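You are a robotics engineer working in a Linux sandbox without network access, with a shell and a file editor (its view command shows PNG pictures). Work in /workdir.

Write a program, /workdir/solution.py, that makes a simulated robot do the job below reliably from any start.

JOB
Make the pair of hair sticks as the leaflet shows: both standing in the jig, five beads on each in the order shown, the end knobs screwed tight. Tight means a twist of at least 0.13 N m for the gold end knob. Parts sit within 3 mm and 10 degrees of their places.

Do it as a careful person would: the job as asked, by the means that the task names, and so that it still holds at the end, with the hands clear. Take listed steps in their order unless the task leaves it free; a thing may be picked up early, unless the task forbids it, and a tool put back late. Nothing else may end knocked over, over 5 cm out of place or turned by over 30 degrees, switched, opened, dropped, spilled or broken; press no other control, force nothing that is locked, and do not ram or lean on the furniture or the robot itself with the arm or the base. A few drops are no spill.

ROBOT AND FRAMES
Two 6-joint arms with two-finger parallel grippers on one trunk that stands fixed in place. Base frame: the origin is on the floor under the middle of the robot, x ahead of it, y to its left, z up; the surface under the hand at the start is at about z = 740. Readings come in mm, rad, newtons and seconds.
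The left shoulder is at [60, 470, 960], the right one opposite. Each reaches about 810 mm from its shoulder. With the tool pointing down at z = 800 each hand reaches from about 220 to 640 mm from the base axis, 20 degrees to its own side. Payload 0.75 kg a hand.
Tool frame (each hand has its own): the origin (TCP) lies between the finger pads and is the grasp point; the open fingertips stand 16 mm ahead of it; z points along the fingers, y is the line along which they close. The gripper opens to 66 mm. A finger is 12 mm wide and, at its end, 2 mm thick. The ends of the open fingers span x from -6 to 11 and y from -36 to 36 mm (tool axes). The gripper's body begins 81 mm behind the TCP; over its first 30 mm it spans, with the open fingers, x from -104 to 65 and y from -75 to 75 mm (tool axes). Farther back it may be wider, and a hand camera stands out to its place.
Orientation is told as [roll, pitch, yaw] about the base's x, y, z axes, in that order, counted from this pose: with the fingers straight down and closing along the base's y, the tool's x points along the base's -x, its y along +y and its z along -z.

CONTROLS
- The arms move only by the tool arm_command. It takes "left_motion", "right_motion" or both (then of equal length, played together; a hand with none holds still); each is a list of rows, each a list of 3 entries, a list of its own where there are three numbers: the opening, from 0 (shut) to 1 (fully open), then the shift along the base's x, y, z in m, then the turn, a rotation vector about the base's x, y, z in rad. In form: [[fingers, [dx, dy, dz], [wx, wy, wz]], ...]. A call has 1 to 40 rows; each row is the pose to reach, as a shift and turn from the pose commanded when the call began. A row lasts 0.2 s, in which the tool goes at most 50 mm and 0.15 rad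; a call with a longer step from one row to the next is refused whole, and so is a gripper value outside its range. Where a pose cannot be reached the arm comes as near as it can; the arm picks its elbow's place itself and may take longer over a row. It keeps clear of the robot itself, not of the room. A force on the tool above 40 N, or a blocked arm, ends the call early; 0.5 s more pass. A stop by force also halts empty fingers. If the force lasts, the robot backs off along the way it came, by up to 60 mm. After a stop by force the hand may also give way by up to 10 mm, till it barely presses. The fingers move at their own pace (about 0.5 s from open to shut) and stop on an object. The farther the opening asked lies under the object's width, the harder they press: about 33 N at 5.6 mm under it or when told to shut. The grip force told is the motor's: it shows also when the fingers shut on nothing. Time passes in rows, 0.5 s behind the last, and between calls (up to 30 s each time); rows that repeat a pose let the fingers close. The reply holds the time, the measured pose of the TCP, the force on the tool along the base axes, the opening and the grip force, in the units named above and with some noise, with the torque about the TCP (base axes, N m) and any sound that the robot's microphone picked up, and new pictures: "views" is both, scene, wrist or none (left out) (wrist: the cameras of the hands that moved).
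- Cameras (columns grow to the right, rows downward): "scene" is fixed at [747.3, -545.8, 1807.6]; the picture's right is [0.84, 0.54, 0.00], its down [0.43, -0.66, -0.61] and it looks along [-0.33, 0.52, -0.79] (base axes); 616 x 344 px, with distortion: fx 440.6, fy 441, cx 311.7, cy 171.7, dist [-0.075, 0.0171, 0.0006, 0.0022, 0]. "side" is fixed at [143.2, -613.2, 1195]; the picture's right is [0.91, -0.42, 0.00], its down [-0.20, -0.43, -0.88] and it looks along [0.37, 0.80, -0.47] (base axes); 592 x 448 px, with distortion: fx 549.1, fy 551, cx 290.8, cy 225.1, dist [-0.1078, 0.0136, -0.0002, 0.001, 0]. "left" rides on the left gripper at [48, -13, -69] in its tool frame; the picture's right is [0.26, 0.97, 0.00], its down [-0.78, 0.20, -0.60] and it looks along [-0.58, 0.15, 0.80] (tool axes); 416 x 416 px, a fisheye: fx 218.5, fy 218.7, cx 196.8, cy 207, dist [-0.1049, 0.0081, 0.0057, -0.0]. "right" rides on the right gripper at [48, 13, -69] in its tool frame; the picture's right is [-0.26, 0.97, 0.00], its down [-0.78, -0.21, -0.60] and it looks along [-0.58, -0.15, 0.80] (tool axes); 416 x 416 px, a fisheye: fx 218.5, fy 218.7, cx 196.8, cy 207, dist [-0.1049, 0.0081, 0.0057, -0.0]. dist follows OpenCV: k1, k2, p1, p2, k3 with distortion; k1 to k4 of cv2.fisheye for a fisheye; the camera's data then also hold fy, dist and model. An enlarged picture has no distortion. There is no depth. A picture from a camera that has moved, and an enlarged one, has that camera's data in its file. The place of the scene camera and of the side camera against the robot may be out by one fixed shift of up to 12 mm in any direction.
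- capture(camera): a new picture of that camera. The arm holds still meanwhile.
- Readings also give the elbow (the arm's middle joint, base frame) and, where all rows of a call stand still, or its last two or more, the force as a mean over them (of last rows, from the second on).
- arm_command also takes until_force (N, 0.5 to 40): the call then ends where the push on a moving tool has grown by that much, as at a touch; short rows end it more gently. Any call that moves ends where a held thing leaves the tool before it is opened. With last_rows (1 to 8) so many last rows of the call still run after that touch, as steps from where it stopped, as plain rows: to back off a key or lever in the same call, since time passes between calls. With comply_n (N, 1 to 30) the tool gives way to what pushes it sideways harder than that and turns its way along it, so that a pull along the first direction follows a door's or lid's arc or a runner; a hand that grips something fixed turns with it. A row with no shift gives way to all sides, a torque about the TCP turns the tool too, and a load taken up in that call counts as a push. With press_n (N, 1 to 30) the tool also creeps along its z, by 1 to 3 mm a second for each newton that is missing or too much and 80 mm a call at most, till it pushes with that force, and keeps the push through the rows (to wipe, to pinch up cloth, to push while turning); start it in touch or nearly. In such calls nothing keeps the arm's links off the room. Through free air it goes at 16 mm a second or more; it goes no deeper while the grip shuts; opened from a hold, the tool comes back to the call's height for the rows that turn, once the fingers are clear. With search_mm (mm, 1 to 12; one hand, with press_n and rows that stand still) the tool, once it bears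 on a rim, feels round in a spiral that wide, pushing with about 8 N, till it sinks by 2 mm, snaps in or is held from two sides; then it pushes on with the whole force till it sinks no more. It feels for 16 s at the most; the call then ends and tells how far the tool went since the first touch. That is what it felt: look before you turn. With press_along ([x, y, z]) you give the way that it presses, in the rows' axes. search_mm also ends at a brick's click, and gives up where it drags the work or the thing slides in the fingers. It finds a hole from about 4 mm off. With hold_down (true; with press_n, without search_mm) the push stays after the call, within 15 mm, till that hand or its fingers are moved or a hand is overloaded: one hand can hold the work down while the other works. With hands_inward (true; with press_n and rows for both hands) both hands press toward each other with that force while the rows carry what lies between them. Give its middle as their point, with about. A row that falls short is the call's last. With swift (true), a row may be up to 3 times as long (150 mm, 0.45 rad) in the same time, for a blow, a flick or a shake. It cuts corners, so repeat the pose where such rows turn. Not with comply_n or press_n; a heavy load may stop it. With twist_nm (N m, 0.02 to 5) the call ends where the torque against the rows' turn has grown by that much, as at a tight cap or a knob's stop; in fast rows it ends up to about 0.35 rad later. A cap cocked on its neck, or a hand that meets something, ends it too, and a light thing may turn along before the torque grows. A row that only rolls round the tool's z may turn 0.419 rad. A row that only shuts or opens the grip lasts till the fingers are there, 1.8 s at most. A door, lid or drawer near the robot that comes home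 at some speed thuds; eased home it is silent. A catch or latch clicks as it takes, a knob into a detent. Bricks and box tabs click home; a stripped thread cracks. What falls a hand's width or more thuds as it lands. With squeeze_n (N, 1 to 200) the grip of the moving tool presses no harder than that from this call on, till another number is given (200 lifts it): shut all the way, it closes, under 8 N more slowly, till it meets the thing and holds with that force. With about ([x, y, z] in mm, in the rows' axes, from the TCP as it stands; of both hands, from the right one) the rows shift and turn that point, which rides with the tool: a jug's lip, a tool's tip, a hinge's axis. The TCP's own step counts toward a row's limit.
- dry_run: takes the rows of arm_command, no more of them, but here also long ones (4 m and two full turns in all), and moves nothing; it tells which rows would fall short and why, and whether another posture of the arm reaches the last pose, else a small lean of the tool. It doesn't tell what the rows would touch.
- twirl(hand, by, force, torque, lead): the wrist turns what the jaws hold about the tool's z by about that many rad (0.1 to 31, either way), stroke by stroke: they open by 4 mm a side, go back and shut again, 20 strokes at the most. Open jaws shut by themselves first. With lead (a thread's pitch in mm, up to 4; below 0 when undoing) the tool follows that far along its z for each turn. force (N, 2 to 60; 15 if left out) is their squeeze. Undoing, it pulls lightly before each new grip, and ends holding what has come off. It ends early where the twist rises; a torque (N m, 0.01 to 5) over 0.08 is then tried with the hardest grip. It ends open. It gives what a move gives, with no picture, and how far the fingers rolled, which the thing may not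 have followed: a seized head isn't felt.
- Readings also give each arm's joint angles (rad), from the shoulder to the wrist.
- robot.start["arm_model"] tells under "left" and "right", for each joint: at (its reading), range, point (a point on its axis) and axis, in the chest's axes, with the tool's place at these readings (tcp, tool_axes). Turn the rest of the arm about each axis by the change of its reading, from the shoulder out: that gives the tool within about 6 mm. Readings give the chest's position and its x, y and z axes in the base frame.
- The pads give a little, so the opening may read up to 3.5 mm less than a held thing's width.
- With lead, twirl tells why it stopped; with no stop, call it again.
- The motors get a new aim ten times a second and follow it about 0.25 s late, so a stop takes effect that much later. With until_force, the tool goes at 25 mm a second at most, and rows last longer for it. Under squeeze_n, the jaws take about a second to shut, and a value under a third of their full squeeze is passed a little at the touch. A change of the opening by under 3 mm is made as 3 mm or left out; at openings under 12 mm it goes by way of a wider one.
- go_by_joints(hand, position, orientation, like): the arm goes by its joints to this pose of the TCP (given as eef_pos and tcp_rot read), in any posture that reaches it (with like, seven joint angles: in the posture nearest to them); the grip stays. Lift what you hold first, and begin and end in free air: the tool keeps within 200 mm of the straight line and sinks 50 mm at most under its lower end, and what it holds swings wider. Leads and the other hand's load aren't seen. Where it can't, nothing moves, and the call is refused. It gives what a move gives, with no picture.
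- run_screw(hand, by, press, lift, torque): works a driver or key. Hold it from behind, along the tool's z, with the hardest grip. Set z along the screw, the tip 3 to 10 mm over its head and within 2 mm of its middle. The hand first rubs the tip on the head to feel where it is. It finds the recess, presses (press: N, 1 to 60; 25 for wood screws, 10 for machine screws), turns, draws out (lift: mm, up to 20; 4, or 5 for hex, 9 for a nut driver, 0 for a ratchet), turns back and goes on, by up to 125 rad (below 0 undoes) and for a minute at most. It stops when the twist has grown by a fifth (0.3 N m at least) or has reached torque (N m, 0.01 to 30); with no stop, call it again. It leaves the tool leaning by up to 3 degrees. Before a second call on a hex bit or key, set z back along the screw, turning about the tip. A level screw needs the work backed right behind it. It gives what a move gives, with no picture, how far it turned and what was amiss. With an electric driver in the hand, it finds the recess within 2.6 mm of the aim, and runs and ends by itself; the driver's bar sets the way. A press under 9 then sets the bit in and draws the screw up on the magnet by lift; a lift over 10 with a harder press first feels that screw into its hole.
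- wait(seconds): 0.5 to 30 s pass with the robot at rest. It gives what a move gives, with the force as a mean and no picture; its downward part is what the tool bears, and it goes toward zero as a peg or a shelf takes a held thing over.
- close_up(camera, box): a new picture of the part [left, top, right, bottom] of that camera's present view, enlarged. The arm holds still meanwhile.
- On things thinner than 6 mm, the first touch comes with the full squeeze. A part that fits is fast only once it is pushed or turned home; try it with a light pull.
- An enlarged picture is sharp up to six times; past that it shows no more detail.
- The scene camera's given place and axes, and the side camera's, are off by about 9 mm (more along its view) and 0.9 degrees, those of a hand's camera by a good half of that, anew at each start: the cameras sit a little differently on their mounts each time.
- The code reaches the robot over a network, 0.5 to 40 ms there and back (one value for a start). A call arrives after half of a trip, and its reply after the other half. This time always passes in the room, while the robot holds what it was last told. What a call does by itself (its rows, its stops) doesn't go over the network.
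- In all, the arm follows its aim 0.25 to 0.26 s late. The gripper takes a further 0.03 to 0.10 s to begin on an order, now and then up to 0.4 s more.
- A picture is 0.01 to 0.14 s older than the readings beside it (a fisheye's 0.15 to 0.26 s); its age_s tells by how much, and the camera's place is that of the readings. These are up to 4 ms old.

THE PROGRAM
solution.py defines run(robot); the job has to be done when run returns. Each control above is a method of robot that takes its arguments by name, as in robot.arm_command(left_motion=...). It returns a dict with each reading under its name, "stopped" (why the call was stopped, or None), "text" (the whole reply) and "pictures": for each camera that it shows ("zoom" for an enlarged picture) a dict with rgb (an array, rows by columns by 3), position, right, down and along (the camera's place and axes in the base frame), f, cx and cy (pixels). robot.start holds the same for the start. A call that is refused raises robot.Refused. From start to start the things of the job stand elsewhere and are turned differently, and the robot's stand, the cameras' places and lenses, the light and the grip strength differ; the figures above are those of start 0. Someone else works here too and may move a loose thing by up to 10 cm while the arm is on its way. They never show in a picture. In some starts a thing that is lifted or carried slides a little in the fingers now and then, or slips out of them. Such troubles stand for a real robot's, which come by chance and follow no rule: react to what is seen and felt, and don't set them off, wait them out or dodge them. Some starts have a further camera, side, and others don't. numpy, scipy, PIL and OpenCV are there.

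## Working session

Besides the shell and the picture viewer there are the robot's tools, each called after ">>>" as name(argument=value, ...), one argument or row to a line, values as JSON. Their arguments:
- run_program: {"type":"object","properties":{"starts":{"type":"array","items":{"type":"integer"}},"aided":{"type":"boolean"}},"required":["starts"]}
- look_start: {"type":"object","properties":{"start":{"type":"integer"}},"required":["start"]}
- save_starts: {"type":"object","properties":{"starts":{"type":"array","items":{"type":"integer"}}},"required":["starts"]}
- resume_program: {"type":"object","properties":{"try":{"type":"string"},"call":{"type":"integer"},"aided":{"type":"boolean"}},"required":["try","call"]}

Start 0 reads:
clock: 0.0
left_eef_pos: [342.6, 290.9, 1055.9]
left_tcp_rot: [0.005, 0.011, 0.0]
left_wrist_force: [0.4, 0.6, 0.7]
left_ft_torque: [-0.01, 0.03, 0.02]
left_gripper_width: 65.9
left_grasp_force: 0.1
left_joint angles: [0.565, -0.075, 0.0, 1.672, 0.002, 1.555, 0.564]
left_elbow: [90.9, 450.0, 1264.2]
right_eef_pos: [352.1, -36.7, 1022.3]
right_tcp_rot: [-0.012, 0.009, 0.003]
right_wrist_force: [-0.3, 0.1, 1.2]
right_ft_torque: [0.03, -0.01, -0.01]
right_gripper_width: 65.9
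right_grasp_force: 0.1
right_joint angles: [0.977, 0.667, 0.0, 0.693, 0.0, 1.798, 0.974]
right_elbow: [189.9, -277.0, 1158.9]
chest position: [0.0, 0.0, 959.8]
chest axes: [[1.0, 0.0, 0.0], [0.0, 1.0, 0.0], [0.0, 0.0, 1.0]]
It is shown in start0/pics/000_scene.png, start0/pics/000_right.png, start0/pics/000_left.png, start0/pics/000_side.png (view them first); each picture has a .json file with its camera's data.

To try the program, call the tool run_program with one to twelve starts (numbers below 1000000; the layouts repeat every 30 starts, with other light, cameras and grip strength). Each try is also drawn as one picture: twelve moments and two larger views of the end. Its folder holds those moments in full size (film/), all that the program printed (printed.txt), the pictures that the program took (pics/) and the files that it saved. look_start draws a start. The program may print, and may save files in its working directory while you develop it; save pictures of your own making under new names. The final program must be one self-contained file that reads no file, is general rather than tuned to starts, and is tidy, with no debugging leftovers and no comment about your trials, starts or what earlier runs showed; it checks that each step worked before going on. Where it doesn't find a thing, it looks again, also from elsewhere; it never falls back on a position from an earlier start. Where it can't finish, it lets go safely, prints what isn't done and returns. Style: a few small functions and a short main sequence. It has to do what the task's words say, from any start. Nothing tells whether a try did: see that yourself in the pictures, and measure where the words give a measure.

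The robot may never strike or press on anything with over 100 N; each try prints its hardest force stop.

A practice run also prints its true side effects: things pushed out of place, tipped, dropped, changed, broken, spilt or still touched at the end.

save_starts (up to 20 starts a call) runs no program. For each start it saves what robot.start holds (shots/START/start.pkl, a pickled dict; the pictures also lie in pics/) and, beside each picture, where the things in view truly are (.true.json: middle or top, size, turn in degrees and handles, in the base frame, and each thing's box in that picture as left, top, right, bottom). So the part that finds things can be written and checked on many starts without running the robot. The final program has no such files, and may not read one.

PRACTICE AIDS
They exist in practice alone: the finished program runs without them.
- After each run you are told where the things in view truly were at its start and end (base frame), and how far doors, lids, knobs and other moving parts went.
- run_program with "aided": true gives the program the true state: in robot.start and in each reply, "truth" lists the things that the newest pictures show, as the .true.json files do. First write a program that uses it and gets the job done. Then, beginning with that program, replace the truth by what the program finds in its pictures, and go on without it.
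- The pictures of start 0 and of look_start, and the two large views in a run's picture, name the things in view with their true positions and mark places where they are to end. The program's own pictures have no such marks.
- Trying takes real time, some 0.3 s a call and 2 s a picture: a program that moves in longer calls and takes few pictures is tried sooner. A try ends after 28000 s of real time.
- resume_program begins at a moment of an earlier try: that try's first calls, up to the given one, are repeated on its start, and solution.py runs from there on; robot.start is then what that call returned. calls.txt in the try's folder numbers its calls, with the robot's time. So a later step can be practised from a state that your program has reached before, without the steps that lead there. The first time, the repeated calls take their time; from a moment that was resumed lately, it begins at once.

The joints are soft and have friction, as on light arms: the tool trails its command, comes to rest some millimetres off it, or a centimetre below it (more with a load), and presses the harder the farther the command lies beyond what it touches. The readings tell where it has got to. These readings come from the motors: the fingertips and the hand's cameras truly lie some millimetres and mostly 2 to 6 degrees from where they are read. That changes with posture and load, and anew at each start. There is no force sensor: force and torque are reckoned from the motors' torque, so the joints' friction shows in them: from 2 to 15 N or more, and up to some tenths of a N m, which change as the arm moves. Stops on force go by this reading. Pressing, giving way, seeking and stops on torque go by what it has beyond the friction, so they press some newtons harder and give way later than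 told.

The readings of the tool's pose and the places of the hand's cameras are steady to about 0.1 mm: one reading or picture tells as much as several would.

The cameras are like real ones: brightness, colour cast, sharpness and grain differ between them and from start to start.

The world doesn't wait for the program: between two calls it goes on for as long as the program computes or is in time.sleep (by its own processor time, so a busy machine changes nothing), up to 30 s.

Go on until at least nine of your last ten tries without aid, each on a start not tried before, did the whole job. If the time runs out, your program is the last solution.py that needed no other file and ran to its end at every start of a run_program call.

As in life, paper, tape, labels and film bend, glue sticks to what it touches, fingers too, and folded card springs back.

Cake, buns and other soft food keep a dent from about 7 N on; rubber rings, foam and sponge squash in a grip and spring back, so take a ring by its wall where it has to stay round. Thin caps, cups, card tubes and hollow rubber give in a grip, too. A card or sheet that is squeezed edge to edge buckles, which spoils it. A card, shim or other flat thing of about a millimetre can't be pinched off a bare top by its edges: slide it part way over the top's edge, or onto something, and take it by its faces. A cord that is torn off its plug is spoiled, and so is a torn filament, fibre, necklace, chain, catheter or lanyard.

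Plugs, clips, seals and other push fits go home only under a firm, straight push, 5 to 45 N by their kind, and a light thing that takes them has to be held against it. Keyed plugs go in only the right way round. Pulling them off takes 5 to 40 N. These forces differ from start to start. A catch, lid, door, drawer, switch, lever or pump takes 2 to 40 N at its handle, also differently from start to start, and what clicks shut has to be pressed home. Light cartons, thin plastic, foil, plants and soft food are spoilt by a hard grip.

```bash
cd /workdir; ls -laR . | head -50; cat start0/pics/*.json | head -150; nproc; free -g; python3 -V; pip list 2>/dev/null
```

```text
.:
total 16
drwxr-xr-x  4 agent agent 4096 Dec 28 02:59 .
drwxr-xr-x 22 root  root  4096 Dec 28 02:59 ..
drwxr-xr-x  2 agent agent 4096 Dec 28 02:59 pics
drwxr-xr-x  3 agent agent 4096 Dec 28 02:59 start0

./pics:
total 8
drwxr-xr-x 2 agent agent 4096 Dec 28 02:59 .
drwxr-xr-x 4 agent agent 4096 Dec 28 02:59 ..

./start0:
total 12
drwxr-xr-x 3 agent agent 4096 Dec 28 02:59 .
drwxr-xr-x 4 agent agent 4096 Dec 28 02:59 ..
drwxr-xr-x 2 agent agent 4096 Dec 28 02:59 pics

./start0/pics:
total 1208
drwxr-xr-x 2 agent agent   4096 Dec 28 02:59 .
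drwxr-xr-x 3 agent agent   4096 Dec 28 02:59 ..
-rw-r--r-- 1 agent agent    270 Jan  1  1970 000_left.json
-rw-r--r-- 1 agent agent 226259 Jan  1  1970 000_left.png
-rw-r--r-- 1 agent agent    270 Jan  1  1970 000_right.json
-rw-r--r-- 1 agent agent 249210 Jan  1  1970 000_right.png
-rw-r--r-- 1 agent agent    272 Jan  1  1970 000_scene.json
-rw-r--r-- 1 agent agent 298180 Jan  1  1970 000_scene.png
-rw-r--r-- 1 agent agent    274 Jan  1  1970 000_side.json
-rw-r--r-- 1 agent agent 433500 Jan  1  1970 000_side.png
{"position": [294.2, 278.1, 1125.4], "right": [-0.2566, 0.9665, 0.0048], "down": [0.7806, 0.2043, 0.5907], "along": [0.5699, 0.1554, -0.8069], "f": 218.5, "cx": 196.8, "cy": 207.0, "fy": 218.7, "dist": [-0.1049, 0.0081, 0.0057, -0.0], "model": "fisheye", "age_s": 0.222}{"position": [306.1, -24.1, 1092.5], "right": [0.2514, 0.9677, -0.0159], "down": [0.7807, -0.193, 0.5943], "along": [0.572, -0.1618, -0.8041], "f": 218.5, "cx": 196.8, "cy": 207.0, "fy": 218.7, "dist": [-0.1049, 0.0081, 0.0057, -0.0], "model": "fisheye", "age_s": 0.222}{"position": [747.3, -545.8, 1807.6], "right": [0.8411, 0.5409, 0.0], "down": [0.4269, -0.6639, -0.614], "along": [-0.3321, 0.5164, -0.7893], "f": 440.6, "cx": 311.7, "cy": 171.7, "fy": 441.0, "dist": [-0.075, 0.0171, 0.0006, 0.0022, 0], "model": "radial", "age_s": 0.022}{"position": [143.2, -613.2, 1195.0], "right": [0.9092, -0.4164, 0.0], "down": [-0.1956, -0.427, -0.8828], "along": [0.3676, 0.8027, -0.4697], "f": 549.1, "cx": 290.8, "cy": 225.1, "fy": 551.0, "dist": [-0.1078, 0.0136, -0.0002, 0.001, 0], "model": "radial", "age_s": 0.055}2
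               total        used        free      shared  buff/cache   available
Mem:               3           0           3           0           0           3
Swap:              0           0           0
Python 3.13.15
```

View /workdir/start0/pics/000_scene.png

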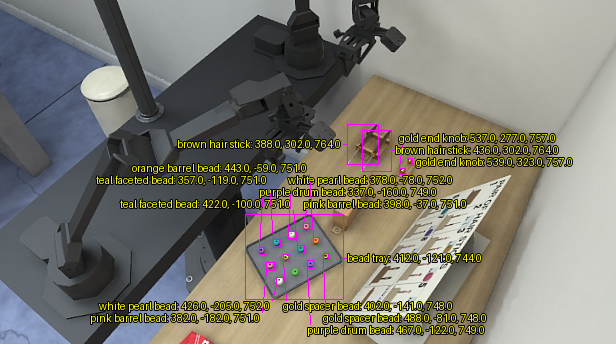

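View /workdir/start0/pics/000_right.png

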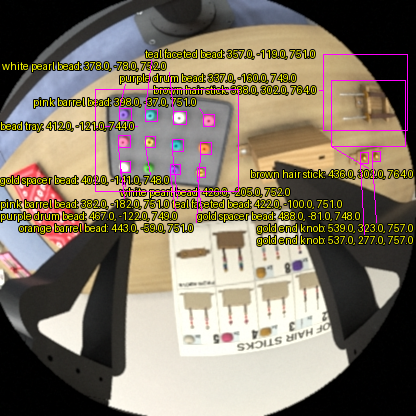

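View /workdir/start0/pics/000_left.png

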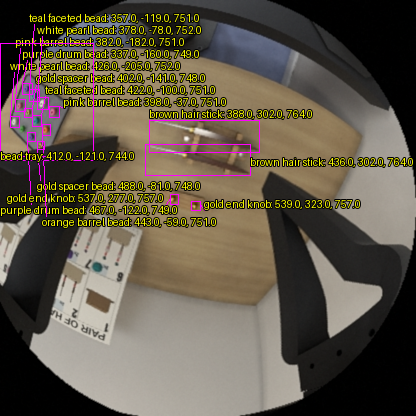

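View /workdir/start0/pics/000_side.png

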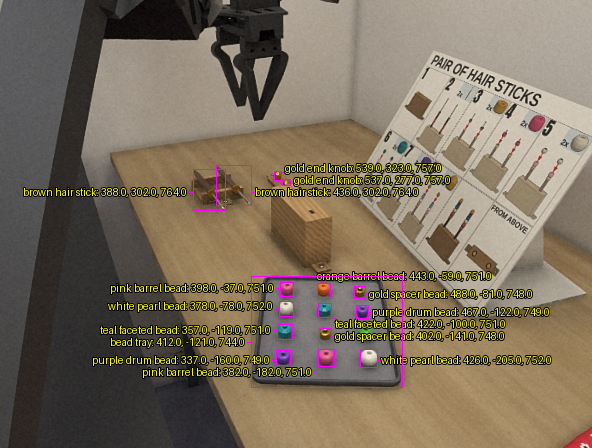

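>>> save_starts(
  starts=[0,1,2,3,4,5,6,7,8,9,10,11,12,13,14],
)

```text
shots/0: start.pkl, pics/000_scene.true.json, pics/000_right.true.json, pics/000_left.true.json, pics/000_side.true.json
shots/1: start.pkl, pics/000_scene.true.json, pics/000_right.true.json, pics/000_left.true.json, pics/000_side.true.json
shots/2: start.pkl, pics/000_scene.true.json, pics/000_right.true.json, pics/000_left.true.json, pics/000_side.true.json
shots/3: start.pkl, pics/000_scene.true.json, pics/000_right.true.json, pics/000_left.true.json, pics/000_side.true.json
shots/4: start.pkl, pics/000_scene.true.json, pics/000_right.true.json, pics/000_left.true.json, pics/000_side.true.json
shots/5: start.pkl, pics/000_scene.true.json, pics/000_right.true.json, pics/000_left.true.json, pics/000_side.true.json
shots/6: start.pkl, pics/000_scene.true.json, pics/000_right.true.json, pics/000_left.true.json, pics/000_side.true.json
shots/7: start.pkl, pics/000_scene.true.json, pics/000_right.true.json, pics/000_left.true.json, pics/000_side.true.json
shots/8: start.pkl, pics/000_scene.true.json, pics/000_right.true.json, pics/000_left.true.json, pics/000_side.true.json
shots/9: start.pkl, pics/000_scene.true.json, pics/000_right.true.json, pics/000_left.true.json, pics/000_side.true.json
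shots/10: start.pkl, pics/000_scene.true.json, pics/000_right.true.json, pics/000_left.true.json, pics/000_side.true.json
shots/11: start.pkl, pics/000_scene.true.json, pics/000_right.true.json, pics/000_left.true.json, pics/000_side.true.json
shots/12: start.pkl, pics/000_scene.true.json, pics/000_right.true.json, pics/000_left.true.json, pics/000_side.true.json
shots/13: start.pkl, pics/000_scene.true.json, pics/000_right.true.json, pics/000_left.true.json, pics/000_side.true.json
shots/14: start.pkl, pics/000_scene.true.json, pics/000_right.true.json, pics/000_left.true.json, pics/000_side.true.json
```

>>> look_start(
  start=1,
)

```text
clock: 0.0
left_eef_pos: [337.0, 248.4, 1093.5]
left_tcp_rot: [0.005, 0.009, 0.0]
left_wrist_force: [0.1, -0.4, 0.6]
left_ft_torque: [-0.01, 0.01, 0.01]
left_gripper_width: 66.0
left_grasp_force: 0.1
left_joint angles: [0.674, -0.003, 0.0, 1.463, 0.002, 1.691, 0.674]
left_elbow: [106.1, 433.0, 1260.1]
right_eef_pos: [351.4, -37.1, 982.8]
right_tcp_rot: [-0.014, 0.007, 0.003]
right_wrist_force: [0.3, 0.3, -0.3]
right_ft_torque: [-0.01, -0.01, 0.02]
right_gripper_width: 66.0
right_grasp_force: 0.0
right_joint angles: [0.979, 0.632, 0.0, 0.887, 0.0, 1.639, 0.976]
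right_elbow: [185.9, -283.1, 1166.9]
chest position: [0.1, -0.0, 960.0]
chest axes: [[1.0, 0.0004, 0.0], [-0.0004, 1.0, 0.0], [0.0, 0.0, 1.0]]
pictures: runs/002_start1/pics/000_scene.png, runs/002_start1/pics/000_right.png, runs/002_start1/pics/000_left.png, runs/002_start1/pics/000_side.png
```

```bash
cd /workdir; cat shots/0/pics/000_side.true.json; echo; python3 -c "
import pickle,numpy as np
d=pickle.load(open('shots/0/start.pkl','rb'))
for k,v in d.items():
    if k=='pictures':
        for c,p in v.items(): print(c,{a:(b if a!='rgb' else b.shape) for a,b in p.items()})
    else: print(k,repr(v))
"; python3 -c "
import cv2,scipy,numpy,PIL;print(cv2.__version__,scipy.__version__,numpy.__version__,PIL.__version__)"; python3 -c "import matplotlib; print('mpl')"; python3 -c "import sklearn"; python3 -c "import torch"; which gcc g++ cc
```

```text
{"time_s": 0.0, "things": [{"name": "brown hair stick", "centre": [388.0, 302.0, 764.0], "size": [14.0, 14.0, 194.0], "yaw": 0.0, "tilt": 90, "foot_top_z": [757.0, 772.0], "box": [193, 169, 225, 210]}, {"name": "gold spacer bead", "centre": [402.0, -141.0, 748.0], "size": [15.0, 14.0, 9.0], "yaw": -116.0, "tilt": 0, "foot_top_z": [744.0, 753.0], "box": [319, 328, 331, 341]}, {"name": "pink barrel bead", "centre": [398.0, -37.0, 751.0], "size": [18.0, 17.0, 14.0], "yaw": -116.0, "tilt": 0, "foot_top_z": [744.0, 758.0], "box": [280, 282, 293, 296]}, {"name": "white pearl bead", "centre": [426.0, -205.0, 752.0], "size": [20.0, 19.0, 16.0], "yaw": -116.0, "tilt": 0, "foot_top_z": [744.0, 760.0], "box": [360, 349, 377, 367]}, {"name": "teal faceted bead", "centre": [422.0, -100.0, 751.0], "size": [18.0, 17.0, 14.0], "yaw": -116.0, "tilt": 0, "foot_top_z": [744.0, 758.0], "box": [318, 303, 331, 317]}, {"name": "purple drum bead",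 "centre": [337.0, -160.0, 749.0], "size": [16.0, 15.0, 11.0], "yaw": -116.0, "tilt": 0, "foot_top_z": [744.0, 755.0], "box": [276, 350, 290, 365]}, {"name": "brown hair stick", "centre": [436.0, 302.0, 764.0], "size": [14.0, 14.0, 194.0], "yaw": 0.0, "tilt": 90, "foot_top_z": [757.0, 772.0], "box": [216, 165, 251, 205]}, {"name": "gold spacer bead", "centre": [488.0, -81.0, 748.0], "size": [15.0, 14.0, 9.0], "yaw": -116.0, "tilt": 0, "foot_top_z": [744.0, 753.0], "box": [354, 286, 365, 298]}, {"name": "pink barrel bead", "centre": [382.0, -182.0, 751.0], "size": [18.0, 17.0, 14.0], "yaw": -116.0, "tilt": 0, "foot_top_z": [744.0, 758.0], "box": [318, 349, 334, 366]}, {"name": "white pearl bead", "centre": [378.0, -78.0, 752.0], "size": [20.0, 19.0, 16.0], "yaw": -116.0, "tilt": 0, "foot_top_z": [744.0, 760.0], "box": [279, 301, 293, 316]}, {"name": "teal faceted bead", "centre": [357.0, -119.0, 751.0], "size": [18.0, 17.0, 14.0], "yaw": -116.0, "tilt": 0, "foot_top_z": [744.0, 758.0], "box": [277, 324, 292, 339]}, {"name": "purple drum bead", "centre": [467.0, -122.0, 749.0], "size": [16.0, 15.0, 11.0], "yaw": -116.0, "tilt": 0, "foot_top_z": [744.0, 755.0], "box": [356, 305, 368, 318]}, {"name": "gold end knob", "centre": [539.0, 323.0, 757.0], "size": [16.0, 16.0, 18.0], "yaw": -91.0, "tilt": 0, "foot_top_z": [748.0, 766.0], "box": [274, 171, 281, 180]}, {"name": "gold end knob", "centre": [537.0, 277.0, 757.0], "size": [16.0, 16.0, 18.0], "yaw": -90.0, "tilt": 0, "foot_top_z": [748.0, 766.0], "box": [282, 179, 290, 185]}, {"name": "orange barrel bead", "centre": [443.0, -59.0, 751.0], "size": [18.0, 17.0, 14.0], "yaw": -116.0, "tilt": 0, "foot_top_z": [744.0, 758.0], "box": [317, 283, 330, 297]}, {"name": "bead tray", "centre": [412.0, -121.0, 744.0], "size": [210.0,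 170.0, 9.0], "yaw": -116.0, "tilt": 0, "foot_top_z": [740.0, 749.0], "box": [251, 276, 402, 387]}]}
stopped None
text 'clock: 0.0\nleft_eef_pos: [342.6, 290.9, 1055.9]\nleft_tcp_rot: [0.005, 0.011, 0.0]\nleft_wrist_force: [0.4, 0.6, 0.7]\nleft_ft_torque: [-0.01, 0.03, 0.02]\nleft_gripper_width: 65.9\nleft_grasp_force: 0.1\nleft_joint angles: [0.565, -0.075, 0.0, 1.672, 0.002, 1.555, 0.564]\nleft_elbow: [90.9, 450.0, 1264.2]\nright_eef_pos: [352.1, -36.7, 1022.3]\nright_tcp_rot: [-0.012, 0.009, 0.003]\nright_wrist_force: [-0.3, 0.1, 1.2]\nright_ft_torque: [0.03, -0.01, -0.01]\nright_gripper_width: 65.9\nright_grasp_force: 0.1\nright_joint angles: [0.977, 0.667, 0.0, 0.693, 0.0, 1.798, 0.974]\nright_elbow: [189.9, -277.0, 1158.9]\nchest position: [0.0, 0.0, 959.8]\nchest axes: [[1.0, 0.0, 0.0], [0.0, 1.0, 0.0], [0.0, 0.0, 1.0]]'
clock 0.0
left_eef_pos [342.6, 290.9, 1055.9]
left_tcp_rot [0.005, 0.011, 0.0]
left_wrist_force [0.4, 0.6, 0.7]
left_ft_torque [-0.01, 0.03, 0.02]
left_gripper_width 65.9
left_grasp_force 0.1
left_joint angles [0.565, -0.075, 0.0, 1.672, 0.002, 1.555, 0.564]
left_elbow [90.9, 450.0, 1264.2]
right_eef_pos [352.1, -36.7, 1022.3]
right_tcp_rot [-0.012, 0.009, 0.003]
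right_wrist_force [-0.3, 0.1, 1.2]
right_ft_torque [0.03, -0.01, -0.01]
right_gripper_width 65.9
right_grasp_force 0.1
right_joint angles [0.977, 0.667, 0.0, 0.693, 0.0, 1.798, 0.974]
right_elbow [189.9, -277.0, 1158.9]
chest position [0.0, 0.0, 959.8]
chest axes [[1.0, 0.0, 0.0], [0.0, 1.0, 0.0], [0.0, 0.0, 1.0]]
scene {'position': array([ 747.3, -545.8, 1807.6]), 'right': array([0.8411, 0.5409, 0.    ]), 'down': array([ 0.4269, -0.6639, -0.614 ]), 'along': array([-0.3321,  0.5164, -0.7893]), 'f': 440.6, 'cx': 311.7, 'cy': 171.7, 'fy': 441.0, 'dist': array([-0.075 ,  0.0171,  0.0006,  0.0022,  0.    ]), 'model': 'radial', 'age_s': 0.022, 'rgb': (344, 616, 3)}
right {'position': array([ 306.1,  -24.1, 1092.5]), 'right': array([ 0.2514,  0.9677, -0.0159]), 'down': array([ 0.7807, -0.193 ,  0.5943]), 'along': array([ 0.572 , -0.1618, -0.8041]), 'f': 218.5, 'cx': 196.8, 'cy': 207.0, 'fy': 218.7, 'dist': array([-0.1049,  0.0081,  0.0057, -0.    ]), 'model': 'fisheye', 'age_s': 0.222, 'rgb': (416, 416, 3)}
left {'position': array([ 294.2,  278.1, 1125.4]), 'right': array([-0.2566,  0.9665,  0.0048]), 'down': array([0.7806, 0.2043, 0.5907]), 'along': array([ 0.5699,  0.1554, -0.8069]), 'f': 218.5, 'cx': 196.8, 'cy': 207.0, 'fy': 218.7, 'dist': array([-0.1049,  0.0081,  0.0057, -0.    ]), 'model': 'fisheye', 'age_s': 0.222, 'rgb': (416, 416, 3)}
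side {'position': array([ 143.2, -613.2, 1195. ]), 'right': array([ 0.9092, -0.4164,  0.    ]), 'down': array([-0.1956, -0.427 , -0.8828]), 'along': array([ 0.3676,  0.8027, -0.4697]), 'f': 549.1, 'cx': 290.8, 'cy': 225.1, 'fy': 551.0, 'dist': array([-0.1078,  0.0136, -0.0002,  0.001 ,  0.    ]), 'model': 'radial', 'age_s': 0.055, 'rgb': (448, 592, 3)}
arm_model {'left': {'at': [0.56479, -0.07453, 0.0, 1.6722, 0.00087, 1.55579, 0.56322], 'range': [[-3.05433, 3.05433], [-1.81514, 1.22173], [0.0, 0.0], [0.03491, 3.10669], [-3.05433, 3.05433], [-1.8326, 2.19911], [-3.05433, 3.05433]], 'point': [[60.0, 470.0, -48.0], [60.0, 470.0, 0.0], [60.0, 470.0, 0.0], [91.3, 450.2, 303.6], [260.2, 343.2, 298.2], [344.6, 289.7, 295.5], [343.5, 290.3, 190.8]], 'axis': [[0.0, 0.0, -1.0], [0.5352, 0.8447, 0.0], [0.0, 0.0, 0.0], [0.5352, 0.8447, 0.0], [-0.8444, 0.535, 0.0269], [0.5352, 0.8447, -0.001], [0.0105, -0.0055, 0.9999]], 'slides': [False, False, False, False, False, False, False], 'tcp': [342.6, 290.8, 95.8], 'tool_axes': [[-1.0, 0.0006, 0.0097], [0.0007, 1.0, 0.0055], [-0.0097, 0.0055, -0.9999]]}, 'right': {'at': [0.97756, 0.66654, 0.0, 0.69237, 0.0007, 1.79734, 0.97337], 'range': [[-3.05433, 3.05433], [-1.81514, 1.22173], [0.0, 0.0], [0.03491, 3.10669], [-3.05433, 3.05433], [-1.8326, 2.19911], [-3.05433, 3.05433]], 'point': [[60.0, -470.0, -48.1], [60.0, -470.0, 0.0], [60.0, -470.0, 0.0], [189.9, -277.4, 199.0], [299.2, -115.3, 241.0], [353.9, -34.2, 262.0], [352.9, -35.5, 157.3]], 'axis': [[0.0, 0.0, 1.0], [-0.8291, 0.5591, 0.0], [0.0, 0.0, 0.0], [-0.8291, 0.5591, 0.0], [0.5466, 0.8106, 0.2102], [-0.8292, 0.559, 0.0007], [-0.0088, -0.0119, -0.9999]], 'slides': [False, False, False, False, False, False, False], 'tcp': [352.2, -36.6, 62.3], 'tool_axes': [[-1.0, -0.0035, 0.0081], [-0.0036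, 0.9999, -0.0118], [-0.008, -0.0119, -0.9999]]}}
4.12.0 1.16.1 2.3.5 12.3.0Traceback (most recent call last):
  File "<string>", line 1, in <module>
    import matplotlib; print('mpl')
    ^^^^^^^^^^^^^^^^^
ModuleNotFoundError: No module named 'matplotlib'
Traceback (most recent call last):
  File "<string>", line 1, in <module>
    import sklearn
ModuleNotFoundError: No module named 'sklearn'
Traceback (most recent call last):
  File "<string>", line 1, in <module>
    import torch
ModuleNotFoundError: No module named 'torch'
which: no gcc in (/usr/local/sbin:/usr/local/bin:/usr/sbin:/usr/bin:/sbin:/bin)
which: no g++ in (/usr/local/sbin:/usr/local/bin:/usr/sbin:/usr/bin:/sbin:/bin)
which: no cc in (/usr/local/sbin:/usr/local/bin:/usr/sbin:/usr/bin:/sbin:/bin)
```

>>> save_starts(
  starts=[15,16,17,18,19,20,21,22,23,24,25,26,27,28,29],
)

```text
shots/15: start.pkl, pics/000_scene.true.json, pics/000_right.true.json, pics/000_left.true.json, pics/000_side.true.json
shots/16: start.pkl, pics/000_scene.true.json, pics/000_right.true.json, pics/000_left.true.json, pics/000_side.true.json
shots/17: start.pkl, pics/000_scene.true.json, pics/000_right.true.json, pics/000_left.true.json, pics/000_side.true.json
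shots/18: start.pkl, pics/000_scene.true.json, pics/000_right.true.json, pics/000_left.true.json, pics/000_side.true.json
shots/19: start.pkl, pics/000_scene.true.json, pics/000_right.true.json, pics/000_left.true.json, pics/000_side.true.json
shots/20: start.pkl, pics/000_scene.true.json, pics/000_right.true.json, pics/000_left.true.json, pics/000_side.true.json
shots/21: start.pkl, pics/000_scene.true.json, pics/000_right.true.json, pics/000_left.true.json, pics/000_side.true.json
shots/22: start.pkl, pics/000_scene.true.json, pics/000_right.true.json, pics/000_left.true.json, pics/000_side.true.json
shots/23: start.pkl, pics/000_scene.true.json, pics/000_right.true.json, pics/000_left.true.json, pics/000_side.true.json
shots/24: start.pkl, pics/000_scene.true.json, pics/000_right.true.json, pics/000_left.true.json, pics/000_side.true.json
shots/25: start.pkl, pics/000_scene.true.json, pics/000_right.true.json, pics/000_left.true.json, pics/000_side.true.json
shots/26: start.pkl, pics/000_scene.true.json, pics/000_right.true.json, pics/000_left.true.json, pics/000_side.true.json
shots/27: start.pkl, pics/000_scene.true.json, pics/000_right.true.json, pics/000_left.true.json, pics/000_side.true.json
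shots/28: start.pkl, pics/000_scene.true.json, pics/000_right.true.json, pics/000_left.true.json, pics/000_side.true.json
shots/29: start.pkl, pics/000_scene.true.json, pics/000_right.true.json, pics/000_left.true.json, pics/000_side.true.json
```

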